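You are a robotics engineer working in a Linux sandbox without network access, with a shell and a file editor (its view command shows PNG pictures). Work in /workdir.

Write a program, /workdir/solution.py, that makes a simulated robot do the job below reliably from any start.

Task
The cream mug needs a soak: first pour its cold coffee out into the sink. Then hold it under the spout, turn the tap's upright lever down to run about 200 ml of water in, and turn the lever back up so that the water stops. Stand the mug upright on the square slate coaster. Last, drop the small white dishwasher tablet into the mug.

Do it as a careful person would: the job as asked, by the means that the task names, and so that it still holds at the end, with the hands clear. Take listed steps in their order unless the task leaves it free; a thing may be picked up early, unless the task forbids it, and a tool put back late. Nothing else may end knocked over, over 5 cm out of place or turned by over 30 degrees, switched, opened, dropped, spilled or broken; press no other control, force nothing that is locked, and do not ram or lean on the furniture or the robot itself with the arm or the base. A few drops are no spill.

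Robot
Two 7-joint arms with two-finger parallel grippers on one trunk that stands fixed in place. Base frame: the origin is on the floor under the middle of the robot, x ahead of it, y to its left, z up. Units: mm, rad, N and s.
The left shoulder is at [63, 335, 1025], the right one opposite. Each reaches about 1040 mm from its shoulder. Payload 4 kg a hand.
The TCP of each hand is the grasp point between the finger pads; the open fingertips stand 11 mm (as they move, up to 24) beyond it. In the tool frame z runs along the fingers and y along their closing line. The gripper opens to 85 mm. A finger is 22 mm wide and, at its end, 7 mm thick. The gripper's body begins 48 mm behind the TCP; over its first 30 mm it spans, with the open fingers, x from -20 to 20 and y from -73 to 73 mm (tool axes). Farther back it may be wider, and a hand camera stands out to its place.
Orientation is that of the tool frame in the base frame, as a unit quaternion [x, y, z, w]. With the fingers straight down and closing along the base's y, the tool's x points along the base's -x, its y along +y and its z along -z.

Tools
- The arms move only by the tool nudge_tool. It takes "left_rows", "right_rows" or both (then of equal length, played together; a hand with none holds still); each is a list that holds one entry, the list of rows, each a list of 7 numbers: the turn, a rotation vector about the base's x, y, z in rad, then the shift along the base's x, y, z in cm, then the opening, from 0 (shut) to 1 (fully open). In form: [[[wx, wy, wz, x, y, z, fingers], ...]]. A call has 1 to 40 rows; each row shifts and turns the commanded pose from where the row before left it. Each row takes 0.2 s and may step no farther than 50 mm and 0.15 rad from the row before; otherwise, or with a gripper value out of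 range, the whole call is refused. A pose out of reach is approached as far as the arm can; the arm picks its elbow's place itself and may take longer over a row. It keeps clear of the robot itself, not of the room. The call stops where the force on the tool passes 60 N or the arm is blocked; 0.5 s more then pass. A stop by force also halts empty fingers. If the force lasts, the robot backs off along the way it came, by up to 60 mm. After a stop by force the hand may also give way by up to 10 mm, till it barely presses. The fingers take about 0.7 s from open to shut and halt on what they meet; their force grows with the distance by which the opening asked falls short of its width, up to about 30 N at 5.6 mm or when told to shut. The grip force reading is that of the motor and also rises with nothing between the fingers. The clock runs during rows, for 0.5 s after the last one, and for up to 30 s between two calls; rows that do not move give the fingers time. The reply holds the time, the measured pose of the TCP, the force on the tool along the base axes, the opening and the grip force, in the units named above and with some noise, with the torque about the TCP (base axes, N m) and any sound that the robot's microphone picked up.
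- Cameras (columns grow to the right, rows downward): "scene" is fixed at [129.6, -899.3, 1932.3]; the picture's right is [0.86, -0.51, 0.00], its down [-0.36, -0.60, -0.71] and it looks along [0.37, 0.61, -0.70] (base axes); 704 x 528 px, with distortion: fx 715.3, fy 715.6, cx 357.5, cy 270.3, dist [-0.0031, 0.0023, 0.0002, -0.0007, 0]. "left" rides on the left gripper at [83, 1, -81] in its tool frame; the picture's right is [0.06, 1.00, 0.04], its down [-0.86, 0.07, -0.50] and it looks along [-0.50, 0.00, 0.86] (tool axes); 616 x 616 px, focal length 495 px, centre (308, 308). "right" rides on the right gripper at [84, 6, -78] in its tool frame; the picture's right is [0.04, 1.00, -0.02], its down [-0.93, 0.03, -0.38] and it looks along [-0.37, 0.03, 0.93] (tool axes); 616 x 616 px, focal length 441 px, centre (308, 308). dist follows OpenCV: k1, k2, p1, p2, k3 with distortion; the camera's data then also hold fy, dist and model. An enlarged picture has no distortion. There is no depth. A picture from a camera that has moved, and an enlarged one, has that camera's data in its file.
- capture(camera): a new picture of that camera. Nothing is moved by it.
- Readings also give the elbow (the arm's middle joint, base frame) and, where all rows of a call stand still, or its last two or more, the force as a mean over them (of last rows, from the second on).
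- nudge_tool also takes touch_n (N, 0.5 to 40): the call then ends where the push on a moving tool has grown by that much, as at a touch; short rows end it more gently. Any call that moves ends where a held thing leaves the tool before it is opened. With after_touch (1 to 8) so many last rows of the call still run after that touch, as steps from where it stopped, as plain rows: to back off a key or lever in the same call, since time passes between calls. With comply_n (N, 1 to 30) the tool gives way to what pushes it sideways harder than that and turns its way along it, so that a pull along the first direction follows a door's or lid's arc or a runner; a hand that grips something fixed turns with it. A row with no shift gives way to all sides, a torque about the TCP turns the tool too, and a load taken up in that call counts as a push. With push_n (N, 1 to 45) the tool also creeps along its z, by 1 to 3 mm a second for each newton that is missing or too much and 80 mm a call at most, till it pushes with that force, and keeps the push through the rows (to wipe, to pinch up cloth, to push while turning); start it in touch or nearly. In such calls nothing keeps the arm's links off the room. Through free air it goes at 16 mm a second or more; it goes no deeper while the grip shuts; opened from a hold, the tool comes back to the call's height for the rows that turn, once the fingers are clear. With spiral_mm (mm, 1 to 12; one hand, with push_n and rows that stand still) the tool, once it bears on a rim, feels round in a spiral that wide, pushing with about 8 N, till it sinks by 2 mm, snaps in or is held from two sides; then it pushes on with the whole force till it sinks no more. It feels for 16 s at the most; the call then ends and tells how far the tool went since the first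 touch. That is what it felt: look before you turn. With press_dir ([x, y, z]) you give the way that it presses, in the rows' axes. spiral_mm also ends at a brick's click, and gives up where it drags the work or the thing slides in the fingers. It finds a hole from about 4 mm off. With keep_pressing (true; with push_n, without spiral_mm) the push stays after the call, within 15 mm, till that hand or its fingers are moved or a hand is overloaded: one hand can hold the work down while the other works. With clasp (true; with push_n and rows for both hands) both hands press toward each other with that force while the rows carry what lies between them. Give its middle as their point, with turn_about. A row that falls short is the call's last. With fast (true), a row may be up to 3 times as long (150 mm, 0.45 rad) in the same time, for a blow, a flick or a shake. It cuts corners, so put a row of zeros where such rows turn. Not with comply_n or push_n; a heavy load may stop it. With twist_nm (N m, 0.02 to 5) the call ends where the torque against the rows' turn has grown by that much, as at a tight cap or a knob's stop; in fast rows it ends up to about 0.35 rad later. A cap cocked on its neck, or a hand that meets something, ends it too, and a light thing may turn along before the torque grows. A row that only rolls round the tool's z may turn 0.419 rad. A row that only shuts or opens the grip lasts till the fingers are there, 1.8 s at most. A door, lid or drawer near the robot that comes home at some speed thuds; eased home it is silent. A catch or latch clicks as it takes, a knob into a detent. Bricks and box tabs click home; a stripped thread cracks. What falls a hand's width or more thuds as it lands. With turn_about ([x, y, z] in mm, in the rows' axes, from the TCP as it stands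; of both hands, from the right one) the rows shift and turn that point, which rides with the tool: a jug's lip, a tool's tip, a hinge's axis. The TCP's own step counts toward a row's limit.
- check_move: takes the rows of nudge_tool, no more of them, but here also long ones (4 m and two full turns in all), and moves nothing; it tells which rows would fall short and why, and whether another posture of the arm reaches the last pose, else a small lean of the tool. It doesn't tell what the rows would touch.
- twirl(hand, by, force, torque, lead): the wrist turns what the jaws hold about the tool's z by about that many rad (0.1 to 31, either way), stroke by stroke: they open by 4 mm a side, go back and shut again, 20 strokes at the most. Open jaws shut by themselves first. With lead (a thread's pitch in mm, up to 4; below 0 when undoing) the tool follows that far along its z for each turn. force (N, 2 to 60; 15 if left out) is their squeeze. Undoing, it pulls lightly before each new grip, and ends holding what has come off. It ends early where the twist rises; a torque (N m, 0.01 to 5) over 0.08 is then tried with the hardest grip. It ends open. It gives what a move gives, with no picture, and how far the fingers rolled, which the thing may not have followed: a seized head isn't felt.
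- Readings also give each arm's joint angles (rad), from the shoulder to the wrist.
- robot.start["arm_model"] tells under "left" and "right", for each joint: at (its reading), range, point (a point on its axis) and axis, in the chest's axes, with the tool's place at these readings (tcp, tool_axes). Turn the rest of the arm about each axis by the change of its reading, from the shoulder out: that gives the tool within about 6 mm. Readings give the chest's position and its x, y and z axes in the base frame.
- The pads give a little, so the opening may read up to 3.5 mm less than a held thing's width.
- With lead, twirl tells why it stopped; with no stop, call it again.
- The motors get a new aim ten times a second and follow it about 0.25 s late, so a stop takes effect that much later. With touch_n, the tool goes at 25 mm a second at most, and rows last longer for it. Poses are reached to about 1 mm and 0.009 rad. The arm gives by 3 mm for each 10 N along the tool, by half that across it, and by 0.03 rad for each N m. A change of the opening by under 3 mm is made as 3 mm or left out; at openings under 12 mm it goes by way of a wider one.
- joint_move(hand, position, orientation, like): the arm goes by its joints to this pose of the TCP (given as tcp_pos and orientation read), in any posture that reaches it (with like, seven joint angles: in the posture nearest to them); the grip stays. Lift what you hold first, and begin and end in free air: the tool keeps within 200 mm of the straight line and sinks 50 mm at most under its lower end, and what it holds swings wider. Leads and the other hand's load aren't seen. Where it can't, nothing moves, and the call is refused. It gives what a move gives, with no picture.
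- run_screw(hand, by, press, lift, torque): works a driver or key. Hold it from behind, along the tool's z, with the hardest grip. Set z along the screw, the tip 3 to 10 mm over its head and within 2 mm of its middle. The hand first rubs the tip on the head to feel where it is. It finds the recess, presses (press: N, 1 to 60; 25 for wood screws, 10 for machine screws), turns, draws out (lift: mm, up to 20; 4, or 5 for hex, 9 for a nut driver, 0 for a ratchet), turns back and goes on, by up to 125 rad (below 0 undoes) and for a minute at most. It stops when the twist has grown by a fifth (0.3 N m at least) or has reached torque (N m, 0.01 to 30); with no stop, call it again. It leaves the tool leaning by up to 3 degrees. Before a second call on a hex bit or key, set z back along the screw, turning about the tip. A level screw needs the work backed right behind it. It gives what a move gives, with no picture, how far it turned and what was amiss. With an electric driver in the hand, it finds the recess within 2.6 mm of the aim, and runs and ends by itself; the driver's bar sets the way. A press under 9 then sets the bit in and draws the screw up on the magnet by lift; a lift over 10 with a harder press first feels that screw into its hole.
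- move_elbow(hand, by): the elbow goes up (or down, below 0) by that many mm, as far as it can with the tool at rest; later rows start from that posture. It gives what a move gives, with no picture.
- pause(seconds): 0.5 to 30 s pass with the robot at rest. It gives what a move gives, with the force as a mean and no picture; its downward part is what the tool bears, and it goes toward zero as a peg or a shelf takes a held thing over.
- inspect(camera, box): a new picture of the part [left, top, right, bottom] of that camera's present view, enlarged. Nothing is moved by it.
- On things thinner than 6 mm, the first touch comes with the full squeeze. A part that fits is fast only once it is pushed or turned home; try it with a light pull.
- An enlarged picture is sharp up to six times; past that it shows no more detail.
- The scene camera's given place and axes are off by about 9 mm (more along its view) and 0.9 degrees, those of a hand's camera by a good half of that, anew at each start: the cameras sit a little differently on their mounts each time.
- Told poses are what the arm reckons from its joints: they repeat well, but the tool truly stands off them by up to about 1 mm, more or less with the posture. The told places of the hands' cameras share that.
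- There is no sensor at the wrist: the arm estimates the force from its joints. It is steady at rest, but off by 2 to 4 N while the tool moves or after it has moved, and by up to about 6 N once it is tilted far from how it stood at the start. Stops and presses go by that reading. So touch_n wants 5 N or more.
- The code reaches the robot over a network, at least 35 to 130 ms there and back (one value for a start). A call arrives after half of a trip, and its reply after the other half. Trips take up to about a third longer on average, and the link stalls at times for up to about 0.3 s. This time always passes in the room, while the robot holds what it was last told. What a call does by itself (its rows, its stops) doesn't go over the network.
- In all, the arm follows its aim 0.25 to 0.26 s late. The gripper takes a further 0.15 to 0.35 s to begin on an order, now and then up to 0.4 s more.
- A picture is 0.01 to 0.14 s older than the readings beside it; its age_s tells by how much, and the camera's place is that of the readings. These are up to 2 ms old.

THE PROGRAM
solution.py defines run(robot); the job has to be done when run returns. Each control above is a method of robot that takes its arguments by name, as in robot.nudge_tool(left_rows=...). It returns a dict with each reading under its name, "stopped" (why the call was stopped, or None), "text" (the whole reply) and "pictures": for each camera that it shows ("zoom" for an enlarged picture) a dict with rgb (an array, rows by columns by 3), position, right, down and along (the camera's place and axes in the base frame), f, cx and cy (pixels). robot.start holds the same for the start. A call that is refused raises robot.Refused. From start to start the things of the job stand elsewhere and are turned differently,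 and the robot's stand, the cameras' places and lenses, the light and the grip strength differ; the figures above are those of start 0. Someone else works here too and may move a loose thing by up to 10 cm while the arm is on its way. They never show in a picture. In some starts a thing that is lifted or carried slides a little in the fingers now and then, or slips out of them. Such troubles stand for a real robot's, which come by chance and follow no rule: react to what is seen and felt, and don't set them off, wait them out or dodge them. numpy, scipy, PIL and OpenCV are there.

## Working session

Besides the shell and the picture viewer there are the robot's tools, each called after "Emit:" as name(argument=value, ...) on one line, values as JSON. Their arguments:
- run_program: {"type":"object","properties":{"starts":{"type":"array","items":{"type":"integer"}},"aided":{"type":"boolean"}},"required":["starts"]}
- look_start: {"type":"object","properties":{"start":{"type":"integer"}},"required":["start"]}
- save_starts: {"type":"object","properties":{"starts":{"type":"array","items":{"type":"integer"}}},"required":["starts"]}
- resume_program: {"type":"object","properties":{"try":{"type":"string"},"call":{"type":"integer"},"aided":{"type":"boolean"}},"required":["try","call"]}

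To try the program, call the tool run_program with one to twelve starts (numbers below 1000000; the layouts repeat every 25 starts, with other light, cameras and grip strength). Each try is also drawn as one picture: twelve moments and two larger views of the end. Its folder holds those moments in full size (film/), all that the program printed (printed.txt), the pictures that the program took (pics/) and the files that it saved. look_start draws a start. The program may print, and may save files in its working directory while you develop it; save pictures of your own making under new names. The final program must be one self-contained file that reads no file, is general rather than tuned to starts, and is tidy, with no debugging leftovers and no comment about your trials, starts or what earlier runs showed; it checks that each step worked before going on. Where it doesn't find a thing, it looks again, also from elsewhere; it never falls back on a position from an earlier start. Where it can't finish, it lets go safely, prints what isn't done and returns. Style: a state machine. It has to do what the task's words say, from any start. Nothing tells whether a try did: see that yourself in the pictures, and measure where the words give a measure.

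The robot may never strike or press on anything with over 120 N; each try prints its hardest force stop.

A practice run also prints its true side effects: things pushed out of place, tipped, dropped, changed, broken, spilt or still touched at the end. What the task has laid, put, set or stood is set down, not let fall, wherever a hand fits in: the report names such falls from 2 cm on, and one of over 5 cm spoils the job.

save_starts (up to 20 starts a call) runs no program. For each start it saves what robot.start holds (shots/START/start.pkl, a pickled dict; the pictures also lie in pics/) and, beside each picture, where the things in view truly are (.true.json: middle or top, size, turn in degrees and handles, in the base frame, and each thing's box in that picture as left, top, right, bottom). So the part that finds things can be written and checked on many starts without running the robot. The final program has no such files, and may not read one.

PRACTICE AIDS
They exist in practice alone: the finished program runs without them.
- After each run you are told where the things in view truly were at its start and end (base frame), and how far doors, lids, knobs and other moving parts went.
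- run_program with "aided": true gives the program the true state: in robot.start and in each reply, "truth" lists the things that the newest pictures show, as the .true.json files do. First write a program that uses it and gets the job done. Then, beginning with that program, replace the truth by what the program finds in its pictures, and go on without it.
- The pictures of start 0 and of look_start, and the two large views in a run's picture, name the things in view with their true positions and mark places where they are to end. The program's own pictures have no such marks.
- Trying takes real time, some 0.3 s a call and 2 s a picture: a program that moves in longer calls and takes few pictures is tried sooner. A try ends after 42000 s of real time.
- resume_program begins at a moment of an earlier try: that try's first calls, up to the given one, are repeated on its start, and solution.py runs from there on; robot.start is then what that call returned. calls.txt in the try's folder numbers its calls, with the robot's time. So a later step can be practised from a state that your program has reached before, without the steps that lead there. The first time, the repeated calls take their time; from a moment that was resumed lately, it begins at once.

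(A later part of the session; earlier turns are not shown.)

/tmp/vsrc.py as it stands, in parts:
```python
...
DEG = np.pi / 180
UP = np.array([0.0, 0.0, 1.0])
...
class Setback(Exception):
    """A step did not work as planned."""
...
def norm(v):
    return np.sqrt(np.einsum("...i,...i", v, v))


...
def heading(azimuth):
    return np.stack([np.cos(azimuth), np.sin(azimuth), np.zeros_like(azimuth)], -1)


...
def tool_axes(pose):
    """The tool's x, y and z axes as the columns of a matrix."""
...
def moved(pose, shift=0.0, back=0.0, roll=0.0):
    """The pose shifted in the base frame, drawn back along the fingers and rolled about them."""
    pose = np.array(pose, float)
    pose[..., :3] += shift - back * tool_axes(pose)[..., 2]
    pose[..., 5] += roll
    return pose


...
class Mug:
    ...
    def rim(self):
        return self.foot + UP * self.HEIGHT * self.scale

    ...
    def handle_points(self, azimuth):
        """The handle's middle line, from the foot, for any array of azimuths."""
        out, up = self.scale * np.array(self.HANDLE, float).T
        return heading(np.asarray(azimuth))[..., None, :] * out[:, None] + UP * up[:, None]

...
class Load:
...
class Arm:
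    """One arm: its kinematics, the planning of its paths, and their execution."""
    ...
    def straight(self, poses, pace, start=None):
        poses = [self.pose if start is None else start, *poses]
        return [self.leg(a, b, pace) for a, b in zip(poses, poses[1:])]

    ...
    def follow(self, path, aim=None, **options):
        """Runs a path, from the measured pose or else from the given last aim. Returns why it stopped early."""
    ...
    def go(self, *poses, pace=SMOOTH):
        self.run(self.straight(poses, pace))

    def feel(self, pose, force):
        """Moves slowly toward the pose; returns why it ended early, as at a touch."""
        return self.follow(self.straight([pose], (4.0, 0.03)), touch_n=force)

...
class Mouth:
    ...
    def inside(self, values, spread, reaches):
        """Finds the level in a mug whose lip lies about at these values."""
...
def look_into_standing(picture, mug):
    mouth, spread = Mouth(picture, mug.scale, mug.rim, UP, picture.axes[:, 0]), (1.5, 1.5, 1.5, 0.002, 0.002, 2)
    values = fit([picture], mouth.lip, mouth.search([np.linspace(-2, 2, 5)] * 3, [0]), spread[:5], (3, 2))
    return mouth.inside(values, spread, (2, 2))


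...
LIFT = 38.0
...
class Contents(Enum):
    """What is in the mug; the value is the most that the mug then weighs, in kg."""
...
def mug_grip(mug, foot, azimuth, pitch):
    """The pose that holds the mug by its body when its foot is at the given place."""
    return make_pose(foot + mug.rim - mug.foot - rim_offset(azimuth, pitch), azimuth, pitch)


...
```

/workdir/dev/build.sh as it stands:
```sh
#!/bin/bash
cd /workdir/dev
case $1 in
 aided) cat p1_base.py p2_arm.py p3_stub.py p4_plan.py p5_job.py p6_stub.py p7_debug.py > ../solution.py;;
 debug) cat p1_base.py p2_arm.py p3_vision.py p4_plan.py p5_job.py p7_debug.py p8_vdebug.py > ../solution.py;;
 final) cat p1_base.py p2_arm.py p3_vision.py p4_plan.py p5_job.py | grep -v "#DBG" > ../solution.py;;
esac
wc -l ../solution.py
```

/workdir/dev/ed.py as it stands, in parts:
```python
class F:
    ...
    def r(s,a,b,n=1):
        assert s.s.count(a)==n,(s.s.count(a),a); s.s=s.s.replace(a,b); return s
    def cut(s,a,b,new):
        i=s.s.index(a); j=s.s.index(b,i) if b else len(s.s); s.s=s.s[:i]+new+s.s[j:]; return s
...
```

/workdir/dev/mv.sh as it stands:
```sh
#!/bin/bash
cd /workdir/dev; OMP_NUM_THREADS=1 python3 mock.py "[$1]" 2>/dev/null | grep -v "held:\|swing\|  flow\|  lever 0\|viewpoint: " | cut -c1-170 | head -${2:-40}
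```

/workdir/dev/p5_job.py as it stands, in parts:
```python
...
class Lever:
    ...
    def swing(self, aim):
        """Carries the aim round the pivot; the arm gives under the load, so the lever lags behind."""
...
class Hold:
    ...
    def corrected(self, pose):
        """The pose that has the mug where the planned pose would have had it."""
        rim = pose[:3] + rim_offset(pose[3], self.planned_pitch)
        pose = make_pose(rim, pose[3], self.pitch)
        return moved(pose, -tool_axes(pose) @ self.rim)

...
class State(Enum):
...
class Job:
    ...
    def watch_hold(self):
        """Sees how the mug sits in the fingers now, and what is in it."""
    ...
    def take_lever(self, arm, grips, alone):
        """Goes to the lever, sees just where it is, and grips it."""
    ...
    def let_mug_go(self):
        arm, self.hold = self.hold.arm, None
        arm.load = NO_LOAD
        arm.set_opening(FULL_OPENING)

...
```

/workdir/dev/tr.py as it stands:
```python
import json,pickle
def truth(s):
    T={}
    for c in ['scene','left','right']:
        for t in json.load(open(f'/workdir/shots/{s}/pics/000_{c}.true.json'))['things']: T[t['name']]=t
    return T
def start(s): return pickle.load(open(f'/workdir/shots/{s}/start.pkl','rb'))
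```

```bash
cd /workdir && grep -v "swing t" runs/022_start116/log.txt | cut -c1-220 | sed -n 1,140p; grep -n "margin" dev/p1_base.py
```

```text
   0.0 s  SURVEY
               . snap 1 scene survey-spot_sink
               . snap 2 scene survey
            to a viewpoint: left #0/10 at [-132.  175.  305.] az -44 pitch 40 err 0.7 q [-0.9 -0.3  0.1  1.9 -0.8  1.1  1.2]
               . snap 3 left survey-look_at
            to a viewpoint: left #0/10 at [-214.   24.  305.] az 1 pitch 40 err 0.5 q [-1.5 -0.9 -0.8  1.8 -0.6  1.1 -0.1]
               . snap 4 left survey-look_at
            to a viewpoint: right #0/10 at [-210. -131.  373.] az 28 pitch 30 err 0.8 q [ 0.2  0.5 -0.7  1.1 -0.1  0.7  0.5]
               . snap 5 right survey-look_at
            to a viewpoint: right #0/10 at [-237.  -70.  374.] az 13 pitch 30 err 1.3 q [ 0.7  0.3 -0.3  1.2  0.2  0.6 -0.1]
               . snap 6 right survey-look_at
               . kitchen [0.84, 0.85, 0.82, 0.83, 0.82, 0.89, 0.82, 0.86] [ -1.9  -4.8 -12.2   0.    0.    0.   -3.2  -6.9   0.   -0.    0.   -3.7   3.4  -6.6   0.   -0.    0. ]
            to a viewpoint: right #0/20 at [-167. -385.  333.] az 5 pitch 40 err 0.9 q [ 0.2  0.7 -0.4  0.7 -0.   1.   0.4]
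               . snap 7 right survey-scan-look_at
            to a viewpoint: right #0/20 at [-263. -333.  328.] az -10 pitch 50 err 1.5 q [ 0.4  0.4 -0.2  1.   0.1  1.  -0.1]
               . snap 8 right survey-scan-look_at
            to a viewpoint: right #0/20 at [-230. -506.  334.] az -23 pitch 40 err 0.7 q [ 0.2  0.5 -0.2  0.9  0.1  0.8 -0. ]
               . snap 9 right survey-scan-look_at
               . mug False [(99, 0.88, array([-183., -472.,    2.])), (0, 0.0, array([-318., -900.,    0.]))]
               . tablet False [(64, 0.77, array([ -43., -478.,   16.])), (18, 0.55, array([ -48., -480.,   26.])), (14, 0.43, array([  95., -483.,   36.])), (13, 0.42, array([  95., -485.,   26.]))]
               . coaster False [(57, 1.0, array([  19., -362.,    6.])), (57, 1.0, array([  19., -362.,    6.])), (0, 0.06, array([  11., -764.,    6.]))]
  57.7 s  PICK_MUG
            to the mug: left #0/12 at [-219. -369.  208.] az -71 pitch 45 err 0.9 q [-2.2 -0.7 -2.   1.3 -1.1  0.9  0.8]
               . snap 10 left pick_mug-see_mug
               . mug True [(26, 0.82, array([-181., -472.,    0.])), (-14, 0.26, array([-162., -491.,    0.]))]
               . snap 11 left pick_mug-see_mug
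               . mug True [(25, 0.88, array([-182., -471.,    2.])), (-9, 0.2, array([-175., -443.,    1.]))]
               . snap 12 left pick_mug-watch_hold
               . inside 0.94 0.93 [-0.4  0.1  3.4] [0.1 0.3] 83 1.08
               . snap 13 left pick_mug-watch_hold
               . inside 0.94 0.93 [ 0.  -0.  -0.1] [-0.1  0.1] 83 1.1
               . snap 14 left pick_mug-watch_hold
               . inside 0.88 0.88 [ -1.   -0.  -36.8] [-2.1 -0.4] 84 1.15
          the mug slid in the fingers
            !! 91.6 nudge_tool stopped in row 6 (left hand): the force on the tool changed by as much as was asked; the commanded pose now lies on the row's line, as far along as the tool got
  94.5 s  PICK_MUG
            to the mug: left #0/12 at [-216. -370.  207.] az -71 pitch 45 err 1.3 q [-2.1 -0.7 -1.9  1.3 -1.2  0.9  0.8]
               . snap 15 left pick_mug-see_mug
               . mug True [(28, 0.85, array([-181., -474.,   -0.])), (-14, 0.26, array([-171., -484.,    0.]))]
               . snap 16 left pick_mug-see_mug
               . mug True [(24, 0.86, array([-181., -473.,    2.])), (-10, 0.19, array([-171., -448.,    1.]))]
               . snap 17 left pick_mug-watch_hold
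               . inside 0.94 0.93 [0.4 0.1 3.2] [-0.   0.1] 84 1.08
               . snap 18 left pick_mug-watch_hold
               . inside 0.94 0.92 [-0.1 -0.2  0.3] [-0.  -0.1] 84 1.11
               . snap 19 left pick_mug-watch_hold
               . inside 0.94 0.92 [0.4 0.1 0. ] [0.3 0.3] 83 1.06
 122.2 s  CARRY_MUG
               . snap 20 left carry_mug-watch_hold
               . inside 0.94 0.92 [-0.   0.1 -0.9] [-0.2 -0.3] 83 1.12
 122.2 s  POUR
            over the bowl: left #1/40 at [-11. -40.  64.] az -65 pitch 45 err 1.2 q [-1.   0.7 -1.   1.9  0.3  0.2  0.5]
               . snap 21 left pour-watch_hold
               . inside 0.87 0.76 [15.   0.  -3.8] [-0.4  9.2] 4 0.11
 161.6 s  CARRY_MUG
               . snap 22 left carry_mug-watch_hold
               . inside 0.87 0.77 [ 0.1  0.  -0.2] [-0.  0.] 3 0.1
 161.6 s  SET_DOWN
               . snap 23 scene set_down-notice_moves
               . coaster True [(14, 1.0, array([  17., -361.,    6.])), (14, 1.0, array([  17., -361.,    6.])), (-15, 0.08, array([ -25., -362.,    6.]))]
               . tablet True [(14, 0.68, array([ -45., -478.,   16.])), (12, 0.63, array([ -46., -480.,   26.])), (-5, 0.3, array([ -43., -482.,   36.]))]
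            to stand the mug down: left #0/15 at [ 55.  -0. -64.] az -1 pitch 54 err 0.3 q [ 0.3  0.8  0.6  1.8 -0.4  0.1 -0.4]
               . snap 24 left set_down-stand_mug-watch_hold
               . inside 0.94 0.85 [-0.2 -0.1 -0.3] [-0.2  0.1] 1 0.03
            !! 174.6 nudge_tool stopped in row 13 (left hand): the force on the tool changed by as much as was asked; the commanded pose now lies on the row's line, as far along as the tool got
               . snap 25 left set_down-see_mug
               . mug True [(14, 0.8, array([  49.,    1., -171.])), (-10, 0.17, array([  28.,   14., -170.]))]
 177.5 s  FILL_STANDING
          the hands can't reach spout and lever at once, so the mug stands under the spout
            to the lever: left #0/12 at [ 105. -151.  188.] az 34 pitch 0 err 0.6 q [ 0.5  1.2  0.4  0.6  1.2  1.5 -1.8]
               . snap 26 left fill_standing-take_lever
               . snap 27 left fill_standing-take_lever
            flow 90 swept 1.518
               . snap 28 left fill_standing-leave_lever
               . lever turn 0.6
            to a viewpoint: left #0/20 at [-28. 169. 157.] az -58 pitch 40 err 0.7 q [ 1.3 -0.4  2.1  2.  -0.8  0.7  1.7]
               . snap 29 left fill_standing-gauge_standing_mug-look_at
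               . mug True [(24, 0.77, array([  49.,   -2., -171.])), (-1, 0.44, array([  31.,   28., -171.]))]
               . inside 0.92 0.67 [ 0.2 -0.1  0.4] [0. 0.] 157 0.16
          the mug holds 157 ml
 233.8 s  FILL_STANDING
          the hands can't reach spout and lever at once, so the mug stands under the spout
            to the lever: left #0/12 at [ 105. -151.  187.] az 34 pitch 0 err 0.9 q [ 0.6  1.3  1.   0.6 -2.5 -1.4  1.5]
               . snap 30 left fill_standing-take_lever
               . snap 31 left fill_standing-take_lever
            flow 103 swept 0.428
               . snap 32 left fill_standing-leave_lever
               . lever turn 0.1
            to a viewpoint: left #0/20 at [-27. 167. 157.] az -59 pitch 40 err 0.8 q [-0.3  0.3  0.8  2.  -1.2  1.2  2. ]
               . snap 33 left fill_standing-gauge_standing_mug-look_at
               . mug True [(23, 0.77, array([  49.,   -3., -170.])), (-2, 0.42, array([  29.,   28., -171.]))]
               . inside 0.91 0.63 [ 0.4 -0.1  0.7] [-0.  0.] 196 0.16
          the mug holds 196 ml
 280.7 s  PICK_MUG
            to the mug: left #0/12 at [-58.  -1.  38.] az -1 pitch 45 err 1.7 q [-0.4  0.6 -0.9  2.1  1.6  1.1 -2.2]
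               . snap 34 left pick_mug-see_mug
               . mug True [(23, 0.77, array([  50.,   -0., -170.])), (3, 0.5, array([  22.,    2., -170.]))]
               . snap 35 left pick_mug-see_mug
               . mug True [(20, 0.79, array([  48.,   -1., -167.])), (-4, 0.36, array([  30.,   -9., -171.]))]
               . snap 36 left pick_mug-watch_hold
               . inside 0.89 0.86 [1.2 0.3 1.9] [ 0.  -0.3] 187 0.03
               . snap 37 left pick_mug-watch_hold
               . inside 0.88 0.85 [-0.1 -0.6 -0.1] [-0.1 -0.2] 187 0.02
               . snap 38 left pick_mug-watch_hold
               . inside 0.86 0.85 [-0.   0.5 -0.1] [-0. -0.] 187 0.06
 310.5 s  CARRY_MUG
               . snap 39 left carry_mug-watch_hold
               . inside 0.87 0.86 [-0.4 -0.1 -0.5] [-0.1 -0.1] 188 0.07
 310.5 s  SET_DOWN
               . snap 40 scene set_down-notice_moves
               . coaster True [(14, 1.0, array([  17., -361.,    6.])), (14, 1.0, array([  17., -361.,    6.])), (-13, 0.14, array([ -25., -362.,    6.]))]
               . tablet True [(14, 0.68, array([ -45., -478.,   16.])), (11, 0.63, array([ -46., -480.,   26.])), (-5, 0.3, array([ -43., -482.,   36.]))]
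            to stand the mug down: left #0/7 at [  17. -359.  122.] az -51 pitch 44 err 12.3 q [-0.2  1.  -1.1  1.   1.3  0.8 -0.7]
               . snap 41 left set_down-stand_mug-notice_moves
               . snap 42 scene set_down-stand_mug-notice_moves
               . coaster True [(-4, 0.4, array([  33., -391.,    6.])), (-4, 0.33, array([  44., -349.,    6.])), (-7, 0.27, array([  23., -384.,    6.]))]
               . coaster False [(10, 0.9, array([  44., -399.,    6.])), (0, 0.0, array([  24., -763.,    6.])), (-1, 0.51, array([  99., -534.,    6.]))]
               . tablet True [(37, 0.81, array([ -44., -478.,   16.])), (9, 0.53, array([ -44., -478.,   26.])), (-3, 0.4, array([ -39., -473.,   35.]))]
          things are not where they were seen before
 325.1 s  SET_DOWN
               . snap 43 scene set_down-notice_moves
               . coaster True [(9, 0.9, array([  43., -399.,    6.])), (6, 0.8, array([  47., -399.,    6.])), (-5, 0.33, array([  42., -354.,    6.]))]
               . tablet True [(16, 0.72, array([ -45., -478.,   16.])), (13, 0.66, array([ -46., -480.,   26.])), (-5, 0.3, array([ -43., -482.,   36.]))]
            to stand the mug down: left #0/25 at [-243. -400.  113.] az -121 pitch 44 err 9.5 q [ 0.   0.9 -0.5  1.  -0.4  1.   1.3]
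               . snap 44 left set_down-stand_mug-notice_moves
               . snap 45 scene set_down-stand_mug-notice_moves
               . coaster True [(-14, 0.11, array([  77., -410.,    6.])), (-15, 0.09, array([  11., -393.,    6.])), (-16, 0.06, array([  36., -386.,    6.]))]
               . coaster False [(7, 0.81, array([  39., -465.,    6.])), (-2, 0.26, array([-236., -761.,    6.])), (-2, 0.19, array([-229., -766.,    6.]))]
               . tablet True [(15, 0.7, array([ -45., -479.,   16.])), (12, 0.64, array([ -46., -481.,   26.])), (-3, 0.33, array([ -42., -473.,   36.]))]
          things are not where they were seen before
 337.3 s  SET_DOWN
               . snap 46 scene set_down-notice_moves
               . coaster True [(7, 0.83, array([  39., -465.,    6.])), (7, 0.81, array([  39., -465.,    6.])), (-8, 0.31, array([  14., -446.,    6.]))]
               . tablet True [(15, 0.7, array([ -45., -479.,   16.])), (12, 0.65, array([ -46., -481.,   26.])), (-3, 0.33, array([ -42., -473.,   36.]))]
            to stand the mug down: left #0/25 at [-243. -468.  113.] az -111 pitch 44 err 9.3 q [ 0.2  0.9 -0.4  0.8 -0.4  0.9  1.1]
               . snap 47 left set_down-stand_mug-notice_moves
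               . snap 48 scene set_down-stand_mug-notice_moves
               . coaster True [(7, 0.81, array([  40., -465.,    6.])), (7, 0.81, array([  39., -465.,    6.])), (-8, 0.29, array([  14., -446.,    6.]))]
               . tablet True [(15, 0.7, array([ -45., -479.,   16.])), (12, 0.64, array([ -46., -481.,   26.])), (-3, 0.33, array([ -42., -473.,   36.]))]
               . snap 49 left set_down-stand_mug-watch_hold
223:    margin: float = 28.0        # what paths are to keep from them all
```

```bash
cd /workdir && ls runs/022_start119 | grep -v pkl; cat runs/022_start119/printed.txt; echo; grep -v "swing t" runs/022_start119/log.txt | cut -c1-200 | grep -n -i -B6 -A3 "left the\|thud\|leaves" | head -120; tail -5 runs/022_start119/calls.txt | cut -c1-300
```

```text
calls.txt
film
film.png
log.txt
pics
printed.txt
solution.py
585s SURVEY; PICK_MUG; CARRY_MUG; POUR; CARRY_MUG; SET_DOWN; PICK_MUG; CARRY_MUG; FILL; the left arm stopped: stopped in row 5 (left hand): the held thing left the tool; the commanded pose is now the measured one; RECOVER; PICK_MUG; the mug is not as it was seen before; PICK_MUG; the mug is not as it was seen before; PICK_MUG; the mug is not as it was seen before; PICK_MUG; CARRY_MUG; FILL; the mug holds 0 ml; the mug holds 203 ml; CARRY_MUG; SET_DOWN; PICK_MUG; CARRY_MUG; SET_DOWN; the right arm stopped: stopped in row 4 (right hand): the held thing left the tool; the commanded pose is now the measured one; RECOVER; the mug is not to be seen; RECOVER; the mug is not to be seen; RECOVER; the mug is not to be seen; Not done: standing the mug on the coaster; dropping the tablet in

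68-               . snap 27 left pick_mug-watch_hold
69-               . inside 0.9 0.73 [-0.1 -0.3 -0.1] [ 0. -0.] 5 0.1
70- 202.7 s  CARRY_MUG
71-               . snap 28 left carry_mug-watch_hold
72-               . inside 0.91 0.73 [ 0.  -0.  -0.2] [-0.  0.] 5 0.1
73- 202.7 s  FILL
74:            !! 212.1 nudge_tool stopped in row 5 (left hand): the held thing left the tool; the commanded pose is now the measured one
75:          the left arm stopped: stopped in row 5 (left hand): the held thing left the tool; the commanded pose is now the measured one
76- 212.1 s  RECOVER
77-               . snap 29 scene recover-locate
78-               . mug False [(25, 0.78, array([-93., 254.,   0.])), (25, 0.78, array([-93., 254.,   0.]))]
--
165-               . snap 61 right carry_mug-watch_hold
166-               . inside 0.9 0.8 [-0.3 -0.1  0.3] [ 0.1 -0. ] 203 0.14
167- 418.0 s  SET_DOWN
168-               . snap 62 scene set_down-notice_moves
169-               . coaster True [(11, 0.9, array([  43., -324.,    6.])), (-7, 0.33, array([  12., -338.,    6.])), (-16, 0.05, array([  73., -353.,    6.]))]
170-               . tablet True [(13, 0.66, array([-275., -481.,   16.])), (7, 0.54, array([-273., -484.,   26.])), (-2, 0.37, array([-275., -484.,   36.]))]
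171:            !! 429.0 nudge_tool heard: thud
172:            !! 429.0 nudge_tool stopped in row 4 (right hand): the held thing left the tool; the commanded pose is now the measured one
173:          the right arm stopped: stopped in row 4 (right hand): the held thing left the tool; the commanded pose is now the measured one
174- 429.0 s  RECOVER
175-               . snap 63 scene recover-locate
176-               . mug False [(0, 0.0, array([-318., -900.,    0.])), (0, 0.0, array([-312., -900.,    0.]))]
238 571.2 s nudge_tool
239 571.2 s capture
240 571.3 s capture
241 580.1 s nudge_tool
242 585.2 s joint_move
```

```bash
cd /workdir && for d in runs/*; do if [ -f $d/log.txt ]; then n=$(grep -c "has left the fingers\|left the tool\|leaves the tool" $d/log.txt); m=$(awk '/\. inside/{s=$0; sub(/.*inside [0-9.]+ [0-9.]+ \[/,"",s); sub(/\].*/,"",s); n=split(s,a," "); if (a[3]<-6) printf "%s ", a[3]}' $d/log.txt); echo "$d lost=$n slides: $m"; fi; done | grep -v "lost=0 slides: $"; ls -d runs/* | wc -l
```

```text
runs/015_start107 lost=2 slides: 
runs/022_start116 lost=0 slides: -36.8 -43.8 
runs/022_start119 lost=4 slides: -18.9 -7.8 
58
```

```bash
cd /workdir/dev && cat ed.py && cat > /tmp/e1.py <<'EOF'
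from ed import F
with F('p4_plan') as f:
    f.r('''LIFT = 38.0
''','''LIFT = 38.0
CARRY = 60.0            # high enough that a mug which has slid down to its lip still clears the coaster
''')
    f.r('''def mug_load(mug, contents, pitch, handle):
    """The held mug; handle is its azimuth from the hand's."""
    grip = mug_grip(mug, np.zeros(3), 0.0, pitch)
    ring = (mug.radius - 8) * heading(np.arange(8) * np.pi / 4)
    centres = np.vstack([ring + 8 * UP, ring + mug.rim - mug.foot - 8 * UP, mug.handle_points(handle)])
    return Load(np.column_stack([(centres - grip[:3]) @ tool_axes(grip), np.full(len(centres), 9.0)]), contents.value)
''','''def mug_balls(mug, grip, handle, below=0.0):
    """Balls in the grip's frame that cover a mug at the origin and so much room below it."""
    ring = (mug.radius - 8) * heading(np.arange(8) * np.pi / 4)
    centres = np.vstack([ring + (8 - below) * UP, ring + mug.rim - mug.foot - 8 * UP, mug.handle_points(handle)])
    return np.column_stack([(centres - grip[:3]) @ tool_axes(grip), np.full(len(centres), 9.0)])


def mug_load(mug, contents, pitch, handle):
    """The held mug; handle is its azimuth from the hand's."""
    return Load(mug_balls(mug, mug_grip(mug, np.zeros(3), 0.0, pitch), handle), contents.value)
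''')
with F('p5_job') as f:
    f.r('''        hold.rim, hold.axis = (inside.rim - arm.tcp) @ arm.axes, inside.axis @ arm.axes
''','''        hold.rim, hold.axis = (inside.rim - arm.tcp) @ arm.axes, inside.axis @ arm.axes
        grip = hold.corrected(mug_grip(self.mug, np.zeros(3), 0.0, hold.planned_pitch))
        arm.load = replace(arm.load, balls=mug_balls(self.mug, grip, hold.handle, CARRY - LIFT))
''')
    f.r('''        arm.go(tipped, pace=(10.0, 0.075))
''','''        self.watch_hold()
        if hold.is_poor:
            return State.SET_DOWN
        arm.go(tipped, pace=(10.0, 0.075))
''')
    f.r('''        if self.contents is not Contents.NOTHING:
            return State.CARRY_MUG
        self.take_lever(''','''        if self.contents is not Contents.NOTHING or hold.is_poor:
            return State.CARRY_MUG
        self.take_lever(''')
    f.r('''                above = moved(down, LIFT * UP)
''','''                above = moved(down, CARRY * UP)
''')
    f.r('''"to stand the mug down")
        if wary''','''"to stand the mug down")
        self.watch_hold()
        if wary''')
    f.r('''            return None
        self.watch_hold()
        down = hold.corrected(pose)
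''','''            return None
        down = hold.corrected(pose)
''')
    f.r('''        arm.go(moved(down, 24 * UP), pace=Arm.SLOW)
''','''        arm.go(moved(down, LIFT * UP), pace=Arm.SLOW)
''')
    f.cut('''        height = self.mug.rim[2] - self.mug.foot[2]
        down = moved(arm.pose, (level''','''        self.mug = replace(self.mug, foot=np.append((arm.tcp''','''
        def clearance():
            return (arm.tcp + arm.axes @ hold.rim - self.mug.rim + self.mug.foot)[2] - level

        touched = clearance() > doubt + 5 and arm.feel(moved(arm.pose, (doubt + 3 - clearance()) * UP), 12)
        if touched:
            self.watch_hold()
            if clearance() > doubt + 5:
                arm.go(moved(arm.pose, LIFT * UP), pace=Arm.SLOW)
                raise Setback("the mug met something on its way down")
        else:
            arm.follow(arm.straight([moved(arm.pose, -(clearance() + doubt) * UP)], (1.6, 0.03)), touch_n=7)
        self.has_fallen = False
''')
    f.r('''        self.on_coaster = norm((self.mug.foot - self.coaster.top)[:2]) < 12
        volume = look_into_standing(picture, self.mug).volume
        if not self.tablet_dropped:
''','''        self.on_coaster = not self.has_fallen and norm((self.mug.foot - self.coaster.top)[:2]) < 12
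        volume = look_into_standing(picture, self.mug).volume
        if not self.tablet_dropped:
            if self.has_fallen and (volume or self.water) < self.water - 25:
                self.contents = Contents.NOTHING
''')
    f.r('''            self.let_mug_go()
            self.mug = None
''','''            self.let_mug_go()
            self.mug, self.has_fallen = None, True
''')
    f.r('''        self.on_coaster = self.tablet_dropped = self.tablet_in = False
''','''        self.has_fallen = False             # the mug slipped out, and has not been set down since
        self.on_coaster = self.tablet_dropped = self.tablet_in = False
''')
    f.r("self.flow = 90.0                    #","self.flow = 100.0                   #")
    f.r("self.swing(min(self.aim, DEG - self.lag))","self.swing(min(self.aim, 2 * DEG - self.lag))")
EOF
PYTHONPATH=. python3 /tmp/e1.py; sed -n '/def lower_mug/,/def let_mug_go/p' p5_job.py; cat mk2.sh
```

```text
class F:
    def __init__(s,p): s.p=f'/workdir/dev/{p}.py'; s.s=open(s.p).read()
    def r(s,a,b,n=1):
        assert s.s.count(a)==n,(s.s.count(a),a); s.s=s.s.replace(a,b); return s
    def cut(s,a,b,new):
        i=s.s.index(a); j=s.s.index(b,i) if b else len(s.s); s.s=s.s[:i]+new+s.s[j:]; return s
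    def __enter__(s): return s
    def __exit__(s,t,*a):
        if t is None: open(s.p,'w').write(s.s)
    def lower_mug(self, level, handle, doubt):
        """Lowers the mug until it touches, at about this level, and lets it go."""
        hold, arm = self.hold, self.hold.arm

        def clearance():
            return (arm.tcp + arm.axes @ hold.rim - self.mug.rim + self.mug.foot)[2] - level

        touched = clearance() > doubt + 5 and arm.feel(moved(arm.pose, (doubt + 3 - clearance()) * UP), 12)
        if touched:
            self.watch_hold()
            if clearance() > doubt + 5:
                arm.go(moved(arm.pose, LIFT * UP), pace=Arm.SLOW)
                raise Setback("the mug met something on its way down")
        else:
            arm.follow(arm.straight([moved(arm.pose, -(clearance() + doubt) * UP)], (1.6, 0.03)), touch_n=7)
        self.has_fallen = False
        self.mug = replace(self.mug, foot=np.append((arm.tcp + arm.axes @ hold.rim)[:2], level), handle=handle)
        self.let_mug_go()
        self.withdraw(arm)

    def let_mug_go(self):
#!/bin/bash
cd /workdir/dev; export OMP_NUM_THREADS=1
timeout 570 python3 mock.py "list($1)[0::2]" > /tmp/m1.txt 2>&1 & timeout 570 python3 mock.py "list($1)[1::2]" > /tmp/m2.txt 2>&1; wait
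cat /tmp/m1.txt /tmp/m2.txt | sort -n | cut -c1-230
```

```bash
cd /workdir/dev && ./build.sh debug && ./mk2.sh "range(25)"
```

```text
2527 ../solution.py
0 yaw 1 t 250 cpu 10 picks 3 jm 4 br 0 M 3077 gap 27 short 0 water 184 right az 40 pitch 0   The job is done. []
1 yaw -1 t 262 cpu 11 picks 3 jm 4 br 1 M 3173 gap 26 short 0 water 184 right az 40 pitch 0   The job is done. []
2 yaw -2 t 254 cpu 14 picks 3 jm 5 br 0 M 3070 gap 28 short 0 water 182 right az 43 pitch 0   The job is done. []
3 yaw 6 t 237 cpu 9 picks 3 jm 3 br 0 M 3279 gap 27 short 0 water 182 right az 31 pitch 0   The job is done. []
4 yaw 2 t 303 cpu 17 picks 4 jm 5 br 0 M 3248 gap 27 short 0 water 184 right az 37 pitch 0   The job is done. []
5 yaw 40 t 297 cpu 13 picks 3 jm 5 br 1 M 3205 gap 19 short 0 water 201 left az 40 pitch 0  STAND The job is done. []
6 yaw 43 t 262 cpu 8 picks 3 jm 3 br 0 M 2878 gap 28 short 0 water 201 left az 40 pitch 0  STAND The job is done. []
7 yaw 47 t 332 cpu 10 picks 4 jm 5 br 1 M 2968 gap 16 short 0 water 202 left az 34 pitch 0  STAND The job is done. []
8 yaw 7 t 237 cpu 9 picks 3 jm 5 br 0 M 3268 gap 27 short 0 water 184 right az 31 pitch 0   The job is done. []
9 yaw 43 t 281 cpu 10 picks 3 jm 4 br 0 M 2889 gap 24 short 0 water 202 left az 40 pitch 0  STAND The job is done. []
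10 yaw -2 t 315 cpu 18 picks 4 jm 5 br 0 M 3018 gap 27 short 0 water 182 right az 43 pitch 0   The job is done. []
11 yaw 49 t 318 cpu 14 picks 3 jm 6 br 1 M 2742 gap 25 short 1 water 202 left az 43 pitch 0  STAND The job is done. []
12 yaw -38 t 255 cpu 12 picks 3 jm 4 br 1 M 2342 gap 26 short 0 water 201 right az 43 pitch 0  STAND The job is done. []
13 yaw -5 t 278 cpu 14 picks 3 jm 5 br 1 M 3054 gap 6 short 0 water 201 right az 43 pitch 0   The job is done. []
14 yaw 1 t 273 cpu 13 picks 3 jm 7 br 0 M 3096 gap 17 short 0 water 182 right az 40 pitch 0   The job is done. []
15 yaw 6 t 243 cpu 6 picks 3 jm 4 br 0 M 3255 gap 27 short 0 water 182 right az 31 pitch 0   The job is done. []
16 yaw 41 t 292 cpu 10 picks 3 jm 5 br 0 M 2982 gap 24 short 0 water 201 left az 34 pitch 10  STAND The job is done. []
17 yaw 1 t 258 cpu 11 picks 3 jm 4 br 0 M 3235 gap 22 short 0 water 184 right az 37 pitch 0   The job is done. []
18 yaw 5 t 243 cpu 11 picks 3 jm 3 br 1 M 3200 gap 4 short 0 water 182 right az 34 pitch 0   The job is done. []
19 yaw 3 t 312 cpu 18 picks 4 jm 5 br 0 M 3095 gap 14 short 0 water 184 right az 43 pitch 0   The job is done. []
20 yaw -7 t 263 cpu 10 picks 3 jm 5 br 0 M 2926 gap 22 short 0 water 184 right az 46 pitch 0   The job is done. []
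21 yaw 5 t 293 cpu 16 picks 4 jm 4 br 0 M 3117 gap 26 short 0 water 184 right az 40 pitch 0   The job is done. []
22 yaw 1 t 311 cpu 17 picks 4 jm 5 br 0 M 3015 gap 26 short 0 water 184 right az 43 pitch 0   The job is done. []
23 yaw 52 t 304 cpu 13 picks 3 jm 5 br 0 M 2605 gap 8 short 0 water 201 left az 43 pitch 5  STAND The job is done. ['found no clear way over the mug']
24 yaw 43 t 300 cpu 10 picks 3 jm 4 br 0 M 3125 gap 24 short 0 water 202 left az 34 pitch 0  STAND The job is done. []
```

```bash
cd /workdir/dev && grep -n -i "water\|gap" mock.py p3_stub.py | cut -c1-220; ./mv.sh 23 60 | cut -c1-200 | tail -32
```

```text
mock.py:14:        s.q={h:np.array(st[h+'_joint angles']) for h in HANDS}; s.w={h:85. for h in HANDS}; s.held={h:None for h in HANDS}; s.water=0; s.mingap=99; s.short=0; s.picks=0; s.lv=None; s.jm=0; s.br=0; s.M=0
mock.py:16:        s.t+=dt; s.water+=dt*1.7*s.T['tap lever']['now']; d={'stopped':None,'time_s':round(s.t,1),'truth':list(s.T.values())}
mock.py:18:            t,R,P,_=s.A[h].forward(s.q[h]); F=[0,0,-s.water/102]
mock.py:42:            s.M=max(s.M,a.moment(p,el,a.load.mass)); g=ob.gap(a.balls(p,el,s.w[h],a.load))
mock.py:43:            if g<min(s.mingap,0): print('            GAP',g)
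mock.py:44:            s.mingap=min(s.mingap,g); H=s.held[h]
mock.py:50:                if H[0]=='mug' and abs(p[5])>1.5 and p[4]<1.2: s.water=0
mock.py:93:        print(n,f'yaw {m.k.yaw/DEG:.0f} t {m.t:.0f} cpu {_t.time()-t0:.0f} picks {m.picks} jm {m.jm} br {m.br} M {m.M:.0f} gap {m.mingap:.0f} short {m.short:.0f} water {m.water:.0f}',*lv,'STAND' if any('FILL_S
p3_stub.py:43:def look_into_held(p,scale,rim,axis=UP,across=None): return Inside(rim,axis,TRUE['robot'].water)
            to the mug: left #0/12 at [-382. -435.  210.] az -2 pitch 45 err 0.0 q [-1.6 -0.1 -2.4  1.9  0.7  1.4 -1.9]
  77.8 s  CARRY_MUG
  77.9 s  POUR
            over the bowl: left #0/40 at [-10. -40.  85.] az -37 pitch 45 err 0.1 q [-2.   0.5 -0.7  1.9 -0.8  0.6  1.7]
 105.1 s  CARRY_MUG
 105.2 s  SET_DOWN
            to stand the mug down: left #0/17 at [ 45.   1. -42.] az -22 pitch 45 err 0.1 q [-2.   0.9 -0.9  2.  -0.3 -0.   1.3]
 117.5 s  FILL_STANDING
          the hands can't reach spout and lever at once, so the mug stands under the spout
            to the lever: left #0/12 at [ 117. -172.  203.] az 43 pitch 5 err 0.0 q [-0.3  0.7  0.1  1.7 -1.5 -1.3  0.8]
          the mug holds 125 ml
 152.2 s  FILL_STANDING
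          the hands can't reach spout and lever at once, so the mug stands under the spout
            to the lever: left #0/12 at [ 117. -172.  203.] az 43 pitch 5 err 0.0 q [ 0.1  0.7  0.6  1.7 -1.7 -1.   0.8]
          the mug holds 201 ml
 181.3 s  PICK_MUG
            to the mug: left #0/12 at [-28. -25.  53.] az 18 pitch 60 err 0.0 q [-1.2  0.3 -0.2  2.1  0.4  0.3 -0.6]
 209.0 s  CARRY_MUG
 209.1 s  SET_DOWN
            to stand the mug down: left #0/4 at [ 234. -344.  134.] az -32 pitch 60 err 0.0 q [-0.8  0.9 -0.5  0.8  0.3  1.1  0.2]
 232.7 s  CHECK_MUG
 235.3 s  PICK_TABLET
            to the tablet: left #0/6 at [-149. -392.  170.] az 46 pitch 90 err 0.1 q [-0.3  0.3  0.   1.4 -0.   1.4 -1.4]
 249.2 s  DROP_TABLET
          found no clear way over the mug
 262.1 s  RECOVER
 262.1 s  DROP_TABLET
            over the mug: left #5/10 at [ 226. -347.  157.] az 3 pitch 55 err 0.2 q [-0.6  0.8 -0.3  0.9  0.6  1.  -0.7]
 293.2 s  CHECK_MUG
The job is done.

23 yaw 52 t 304 cpu 13 picks 3 jm 5 br 0 M 2605 gap 8 short 0 water 201 left az 43 pitch 5  STAND The job is done. ['found no clear way over the mug']
```

Emit:
run_program(starts=[116,121,122,123,124,105,113])

```text
start 116: the program ran to its end; ended at 387 s after 168 calls; force stops 0; side effects: none; picture: runs/023_start116/film.png
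truly, at the start (base frame, mm): mug middle [786.0, -28.0, 948.0], turned 119.0 degrees; sink bowl middle [619.0, 435.0, 742.0], turned -49.0 degrees; slate coaster middle [873.0, 173.0, 903.0], turned -174.0 degrees; dishwasher tablet middle [904.0, 46.0, 908.0], turned -89.0 degrees
truly, at the end (base frame, mm): mug middle [859.0, 184.0, 954.0], turned 144.0 degrees; sink bowl middle [619.0, 435.0, 742.0], turned -49.0 degrees; slate coaster middle [874.0, 173.0, 903.0], turned -174.0 degrees; soap pump middle [419.0, 822.0, 1084.0], slid to -0.0 (shut 0.0, open 14.0); saucepan lid middle [-1.0, 1070.0, 1016.0], turned -49.0 degrees; saucepan middle [54.0, 1008.0, 949.0], turned -49.0 degrees
truly, parts that move: soap pump slides from 0 (shut) to 14 (open) mm: -0 at the start, -0 to -0 on the way, -0 at the end; tap spout turns from 0 (shut) to 60 (open) degrees: 0 at the start, 0 to 0 on the way, 0 at the end; kettle lid turns from 0 (shut) to 82 (open) degrees: -0 at the start, -0 to -0 on the way, -0 at the end; tap lever turns from 0 (shut) to 40 (open) degrees: 0 at the start, 0 to 14 on the way, 0.2 at the end; kettle switch turns from 0 (shut) to 14 (open) degrees: -0 at the start, -0 to -0 on the way, -0 at the end
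387s SURVEY; PICK_MUG; CARRY_MUG; POUR; CARRY_MUG; SET_DOWN; FILL_STANDING; the hands can't reach spout and lever at once, so the mug stands under the spout; the mug holds 142 ml; FILL_STANDING; the hands can't reach spout and lever at once, so the mug stands under the spout; the mug holds 192 ml; PICK_MUG; CARRY_MUG; SET_DOWN; CHECK_MUG; PICK_TABLET; DROP_TABLET; CHECK_MUG; The job is done.

start 121: the program ran to its end; ended at 421 s after 181 calls; force stops 0; side effects: none; picture: runs/023_start121/film.png
truly, at the start (base frame, mm): mug middle [613.0, -422.0, 929.0], turned 155.0 degrees; sink bowl middle [750.0, 46.0, 730.0], turned -85.0 degrees; slate coaster middle [776.0, -331.0, 886.0], turned -22.0 degrees; dishwasher tablet middle [670.0, -282.0, 891.0], turned 11.0 degrees; tap spout middle [900.0, 58.0, 1147.0], turned to 0.0 degrees (shut 0.0, open 60.0)
truly, at the end (base frame, mm): mug middle [791.0, -339.0, 935.0], turned -26.0 degrees; sink bowl middle [750.0, 46.0, 730.0], turned -85.0 degrees; slate coaster middle [776.0, -331.0, 886.0], turned -22.0 degrees
truly, parts that move: tap spout turns from 0 (shut) to 60 (open) degrees: 0 at the start, 0 to 0 on the way, -0 at the end; soap pump slides from 0 (shut) to 14 (open) mm: -0 at the start, -0 to -0 on the way, -0 at the end; kettle lid turns from 0 (shut) to 82 (open) degrees: -0 at the start, -0 to -0 on the way, -0 at the end; kettle switch turns from 0 (shut) to 14 (open) degrees: -0 at the start, -0 to -0 on the way, -0 at the end; tap lever turns from 0 (shut) to 40 (open) degrees: 0 at the start, 0 to 15.1 on the way, 0 at the end
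420s SURVEY; PICK_MUG; CARRY_MUG; SET_DOWN; PICK_MUG; CARRY_MUG; POUR; CARRY_MUG; FILL; the mug holds 0 ml; the mug holds 204 ml; CARRY_MUG; SET_DOWN; PICK_MUG; CARRY_MUG; SET_DOWN; CHECK_MUG; PICK_TABLET; DROP_TABLET; the right arm stopped: stopped in row 20 (right hand): the held thing left the tool; the commanded pose is now the measured one; RECOVER; CHECK_MUG; PICK_TABLET; DROP_TABLET; CHECK_MUG; The job is done.

start 122: the program ran to its end; ended at 466 s after 218 calls; force stops 0; side effects: spilled 7 ml or g; picture: runs/023_start122/film.png
truly, at the start (base frame, mm): mug middle [574.0, -516.0, 933.0], turned -173.0 degrees; sink bowl middle [745.0, 26.0, 733.0], turned -89.0 degrees; slate coaster middle [896.0, -330.0, 889.0], turned -127.0 degrees; dishwasher tablet middle [563.0, -292.0, 894.0], turned -48.0 degrees; dishwasher power button middle [464.0, -416.0, 752.0], slid to -0.0 (shut 0.0, open 2.0); dishwasher program dial middle [455.0, -475.0, 757.0], turned to 0.0 degrees (shut 0.0, open 240.0)
truly, at the end (base frame, mm): mug middle [908.0, -340.0, 938.0], turned -36.0 degrees; sink bowl middle [745.0, 26.0, 733.0], turned -89.0 degrees; slate coaster middle [895.0, -330.0, 889.0], turned -127.0 degrees; dishwasher tablet middle [900.0, -325.0, 907.0], turned -79.0 degrees; dishwasher tablet tray middle [535.0, -745.0, 896.0], turned -80.0 degrees
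truly, parts that move: dishwasher power button slides from 0 (shut) to 2 (open) mm: -0 at the start, -0 to -0 on the way, -0 at the end; dishwasher program dial turns from 0 (shut) to 240 (open) degrees: 0 at the start, 0 to 0 on the way, 0 at the end; tap spout turns from 0 (shut) to 60 (open) degrees: 0 at the start, 0 to 0 on the way, 0 at the end; kettle lid turns from 0 (shut) to 82 (open) degrees: -0 at the start, -0 to -0 on the way, -0 at the end; kettle switch turns from 0 (shut) to 14 (open) degrees: -0 at the start, -0 to -0 on the way, -0 at the end; tap lever turns from 0 (shut) to 40 (open) degrees: 0 at the start, 0 to 14 on the way, 0 at the end; soap pump slides from 0 (shut) to 14 (open) mm: -0 at the start, -0 to -0 on the way, -0 at the end
466s SURVEY; PICK_MUG; CARRY_MUG; SET_DOWN; PICK_MUG; CARRY_MUG; POUR; CARRY_MUG; FILL; the mug holds 0 ml; the mug holds 210 ml; the lever is not quite upright; RECOVER; the lever is not quite upright; RECOVER; CARRY_MUG; SET_DOWN; PICK_MUG; CARRY_MUG; SET_DOWN; CHECK_MUG; PICK_TABLET; DROP_TABLET; CHECK_MUG; The job is done.

start 123: the program ran to its end; ended at 412 s after 176 calls; force stops 0; side effects: none; picture: runs/023_start123/film.png
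truly, at the start (base frame, mm): mug middle [467.0, 340.0, 948.0], turned 67.0 degrees; sink bowl middle [284.0, 798.0, 747.0], turned -38.0 degrees; slate coaster middle [695.0, 772.0, 905.0], turned -41.0 degrees; dishwasher tablet middle [555.0, 461.0, 910.0], turned -172.0 degrees; dishwasher tablet tray middle [761.0, 136.0, 912.0], turned -49.0 degrees
truly, at the end (base frame, mm): mug middle [713.0, 774.0, 954.0], turned -5.0 degrees; sink bowl middle [284.0, 798.0, 747.0], turned -38.0 degrees; slate coaster middle [695.0, 772.0, 905.0], turned -41.0 degrees; tap spout middle [378.0, 918.0, 1169.0], turned to -0.0 degrees (shut 0.0, open 60.0)
truly, parts that move: tap spout turns from 0 (shut) to 60 (open) degrees: 0 at the start, 0 to 0 on the way, -0 at the end; kettle switch turns from 0 (shut) to 14 (open) degrees: 0 at the start, 0 to 0 on the way, 0 at the end; dishwasher program dial turns from 0 (shut) to 240 (open) degrees: 0 at the start, 0 to 0 on the way, 0 at the end; tap lever turns from 0 (shut) to 40 (open) degrees: 0 at the start, 0 to 14.5 on the way, 0 at the end; soap pump slides from 0 (shut) to 14 (open) mm: -0 at the start, -0 to -0 on the way, -0 at the end
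412s SURVEY; the right arm stopped: the hand fell short of its aim; RECOVER; SURVEY; PICK_MUG; CARRY_MUG; POUR; CARRY_MUG; SET_DOWN; FILL_STANDING; the hands can't reach spout and lever at once, so the mug stands under the spout; the mug holds 142 ml; FILL_STANDING; the hands can't reach spout and lever at once, so the mug stands under the spout; the mug holds 196 ml; PICK_MUG; CARRY_MUG; SET_DOWN; CHECK_MUG; PICK_TABLET; DROP_TABLET; found no clear way over the mug; RECOVER; DROP_TABLET; CHECK_MUG; The job is done.

start 124: the program ran to its end; ended at 347 s after 155 calls; force stops 0; side effects: none; picture: runs/023_start124/film.png
truly, at the start (base frame, mm): mug middle [674.0, 44.0, 977.0], turned 148.0 degrees; sink bowl middle [612.0, 454.0, 768.0], turned -47.0 degrees; slate coaster middle [842.0, 273.0, 932.0], turned -53.0 degrees; dishwasher tablet middle [906.0, 26.0, 937.0], turned -64.0 degrees
truly, at the end (base frame, mm): mug middle [826.0, 279.0, 983.0], turned 164.0 degrees; sink bowl middle [612.0, 454.0, 768.0], turned -47.0 degrees; slate coaster middle [842.0, 273.0, 932.0], turned -53.0 degrees; soap pump middle [406.0, 897.0, 1116.0], slid to -0.0 (shut 0.0, open 14.0); saucepan lid middle [-39.0, 1081.0, 1046.0], turned -47.0 degrees; saucepan middle [19.0, 1019.0, 979.0], turned -47.0 degrees
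truly, parts that move: soap pump slides from 0 (shut) to 14 (open) mm: -0 at the start, -0 to -0 on the way, -0 at the end; tap spout turns from 0 (shut) to 60 (open) degrees: 0 at the start, 0 to 0 on the way, 0 at the end; tap lever turns from 0 (shut) to 40 (open) degrees: 0 at the start, 0 to 14.7 on the way, 0.5 at the end; kettle switch turns from 0 (shut) to 14 (open) degrees: -0 at the start, -0 to -0 on the way, -0 at the end; kettle lid turns from 0 (shut) to 82 (open) degrees: -0 at the start, -0 to -0 on the way, -0 at the end
347s SURVEY; PICK_MUG; CARRY_MUG; POUR; CARRY_MUG; SET_DOWN; FILL_STANDING; the hands can't reach spout and lever at once, so the mug stands under the spout; the mug holds 156 ml; FILL_STANDING; the hands can't reach spout and lever at once, so the mug stands under the spout; the mug holds 195 ml; PICK_MUG; CARRY_MUG; SET_DOWN; CHECK_MUG; PICK_TABLET; DROP_TABLET; CHECK_MUG; The job is done.

start 105: the program ran to its end; ended at 588 s after 212 calls; force stops 0; side effects: none; picture: runs/023_start105/film.png
truly, at the start (base frame, mm): mug middle [743.0, 28.0, 966.0], turned 18.0 degrees; sink bowl middle [572.0, 485.0, 758.0], turned -50.0 degrees; slate coaster middle [775.0, 284.0, 921.0], turned 32.0 degrees; dishwasher tablet middle [892.0, -166.0, 926.0], turned -141.0 degrees
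truly, at the end (base frame, mm): mug middle [795.0, 285.0, 973.0], turned 0.0 degrees; sink bowl middle [572.0, 485.0, 758.0], turned -50.0 degrees; slate coaster middle [775.0, 284.0, 921.0], turned 32.0 degrees; dishwasher tablet middle [952.0, -241.0, 926.0], turned -141.0 degrees; soap pump middle [377.0, 881.0, 1104.0], slid to -0.0 (shut 0.0, open 14.0)
truly, parts that move: soap pump slides from 0 (shut) to 14 (open) mm: -0 at the start, -0 to -0 on the way, -0 at the end; tap spout turns from 0 (shut) to 60 (open) degrees: 0 at the start, 0 to 0 on the way, 0 at the end; dishwasher power button slides from 0 (shut) to 2 (open) mm: -0 at the start, -0 to -0 on the way, -0 at the end; dishwasher program dial turns from 0 (shut) to 240 (open) degrees: 0 at the start, 0 to 0 on the way, 0 at the end; kettle lid turns from 0 (shut) to 82 (open) degrees: -0 at the start, -0 to -0 on the way, -0 at the end; tap lever turns from 0 (shut) to 40 (open) degrees: 0 at the start, 0 to 14.7 on the way, 0 at the end; sink cupboard door turns from 0 (shut) to 94 (open) degrees: 0 at the start, 0 to 0 on the way, 0 at the end; kettle switch turns from 0 (shut) to 14 (open) degrees: -0 at the start, -0 to -0 on the way, -0 at the end
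588s  mug holds 203 ml; PICK_MUG; CARRY_MUG; SET_DOWN; the left arm stopped: stopped in row 7 (left hand): the held thing left the tool; the commanded pose is now the measured one; RECOVER; PICK_MUG; CARRY_MUG; SET_DOWN; CHECK_MUG; PICK_TABLET; the tablet is not where it was seen before; PICK_TABLET; found no clear way to the tablet; RECOVER; CHECK_MUG; PICK_TABLET; found no clear way to the tablet; RECOVER; CHECK_MUG; PICK_TABLET; found no clear way to the tablet; RECOVER; CHECK_MUG; PICK_TABLET; found no clear way to the tablet; RECOVER; CHECK_MUG; PICK_TABLET; found no clear way to the tablet; RECOVER; CHECK_MUG; PICK_TABLET; found no clear way to the tablet; RECOVER; CHECK_MUG; PICK_TABLET; found no clear way to the tablet; RECOVER; CHECK_MUG; PICK_TABLET; found no clear way to the tablet; RECOVER; CHECK_MUG; PICK_TABLET; found no clear way to the tablet; RECOVER; CHECK_MUG; PICK_TABLET; found no clear way to the tablet; RECOVER; CHECK_MUG; PICK_TABLET; found no clear way to the tablet; RECOVER; CHECK_MUG; PICK_TABLET; found no clear way to the tablet; Not done: dropping the tablet in

start 113: the program ran to its end; ended at 440 s after 176 calls; force stops 0; side effects: none; picture: runs/023_start113/film.png
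truly, at the start (base frame, mm): mug middle [535.0, -385.0, 966.0], turned 89.0 degrees; sink bowl middle [760.0, -81.0, 760.0], turned -95.0 degrees; slate coaster middle [945.0, -422.0, 921.0], turned 179.0 degrees; dishwasher tablet middle [811.0, -554.0, 926.0], turned 138.0 degrees
truly, at the end (base frame, mm): mug middle [964.0, -421.0, 972.0], turned 5.0 degrees; sink bowl middle [760.0, -81.0, 760.0], turned -95.0 degrees; slate coaster middle [945.0, -422.0, 921.0], turned 179.0 degrees; dishwasher tablet tray middle [462.0, -853.0, 928.0], turned -79.0 degrees
truly, parts that move: tap spout turns from 0 (shut) to 60 (open) degrees: 0 at the start, 0 to 0 on the way, -0 at the end; kettle lid turns from 0 (shut) to 82 (open) degrees: -0 at the start, -0 to -0 on the way, -0 at the end; tap lever turns from 0 (shut) to 40 (open) degrees: 0 at the start, 0 to 14.4 on the way, 0 at the end; kettle switch turns from 0 (shut) to 14 (open) degrees: -0 at the start, -0 to -0 on the way, -0 at the end; toaster cancel button slides from 0 (shut) to 2 (open) mm: -0 at the start, -0 to -0 on the way, -0 at the end
440s SURVEY; PICK_MUG; CARRY_MUG; SET_DOWN; PICK_MUG; CARRY_MUG; POUR; CARRY_MUG; FILL; the mug holds 0 ml; the mug holds 204 ml; CARRY_MUG; SET_DOWN; PICK_MUG; CARRY_MUG; SET_DOWN; CHECK_MUG; PICK_TABLET; DROP_TABLET; CHECK_MUG; The job is done.
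```

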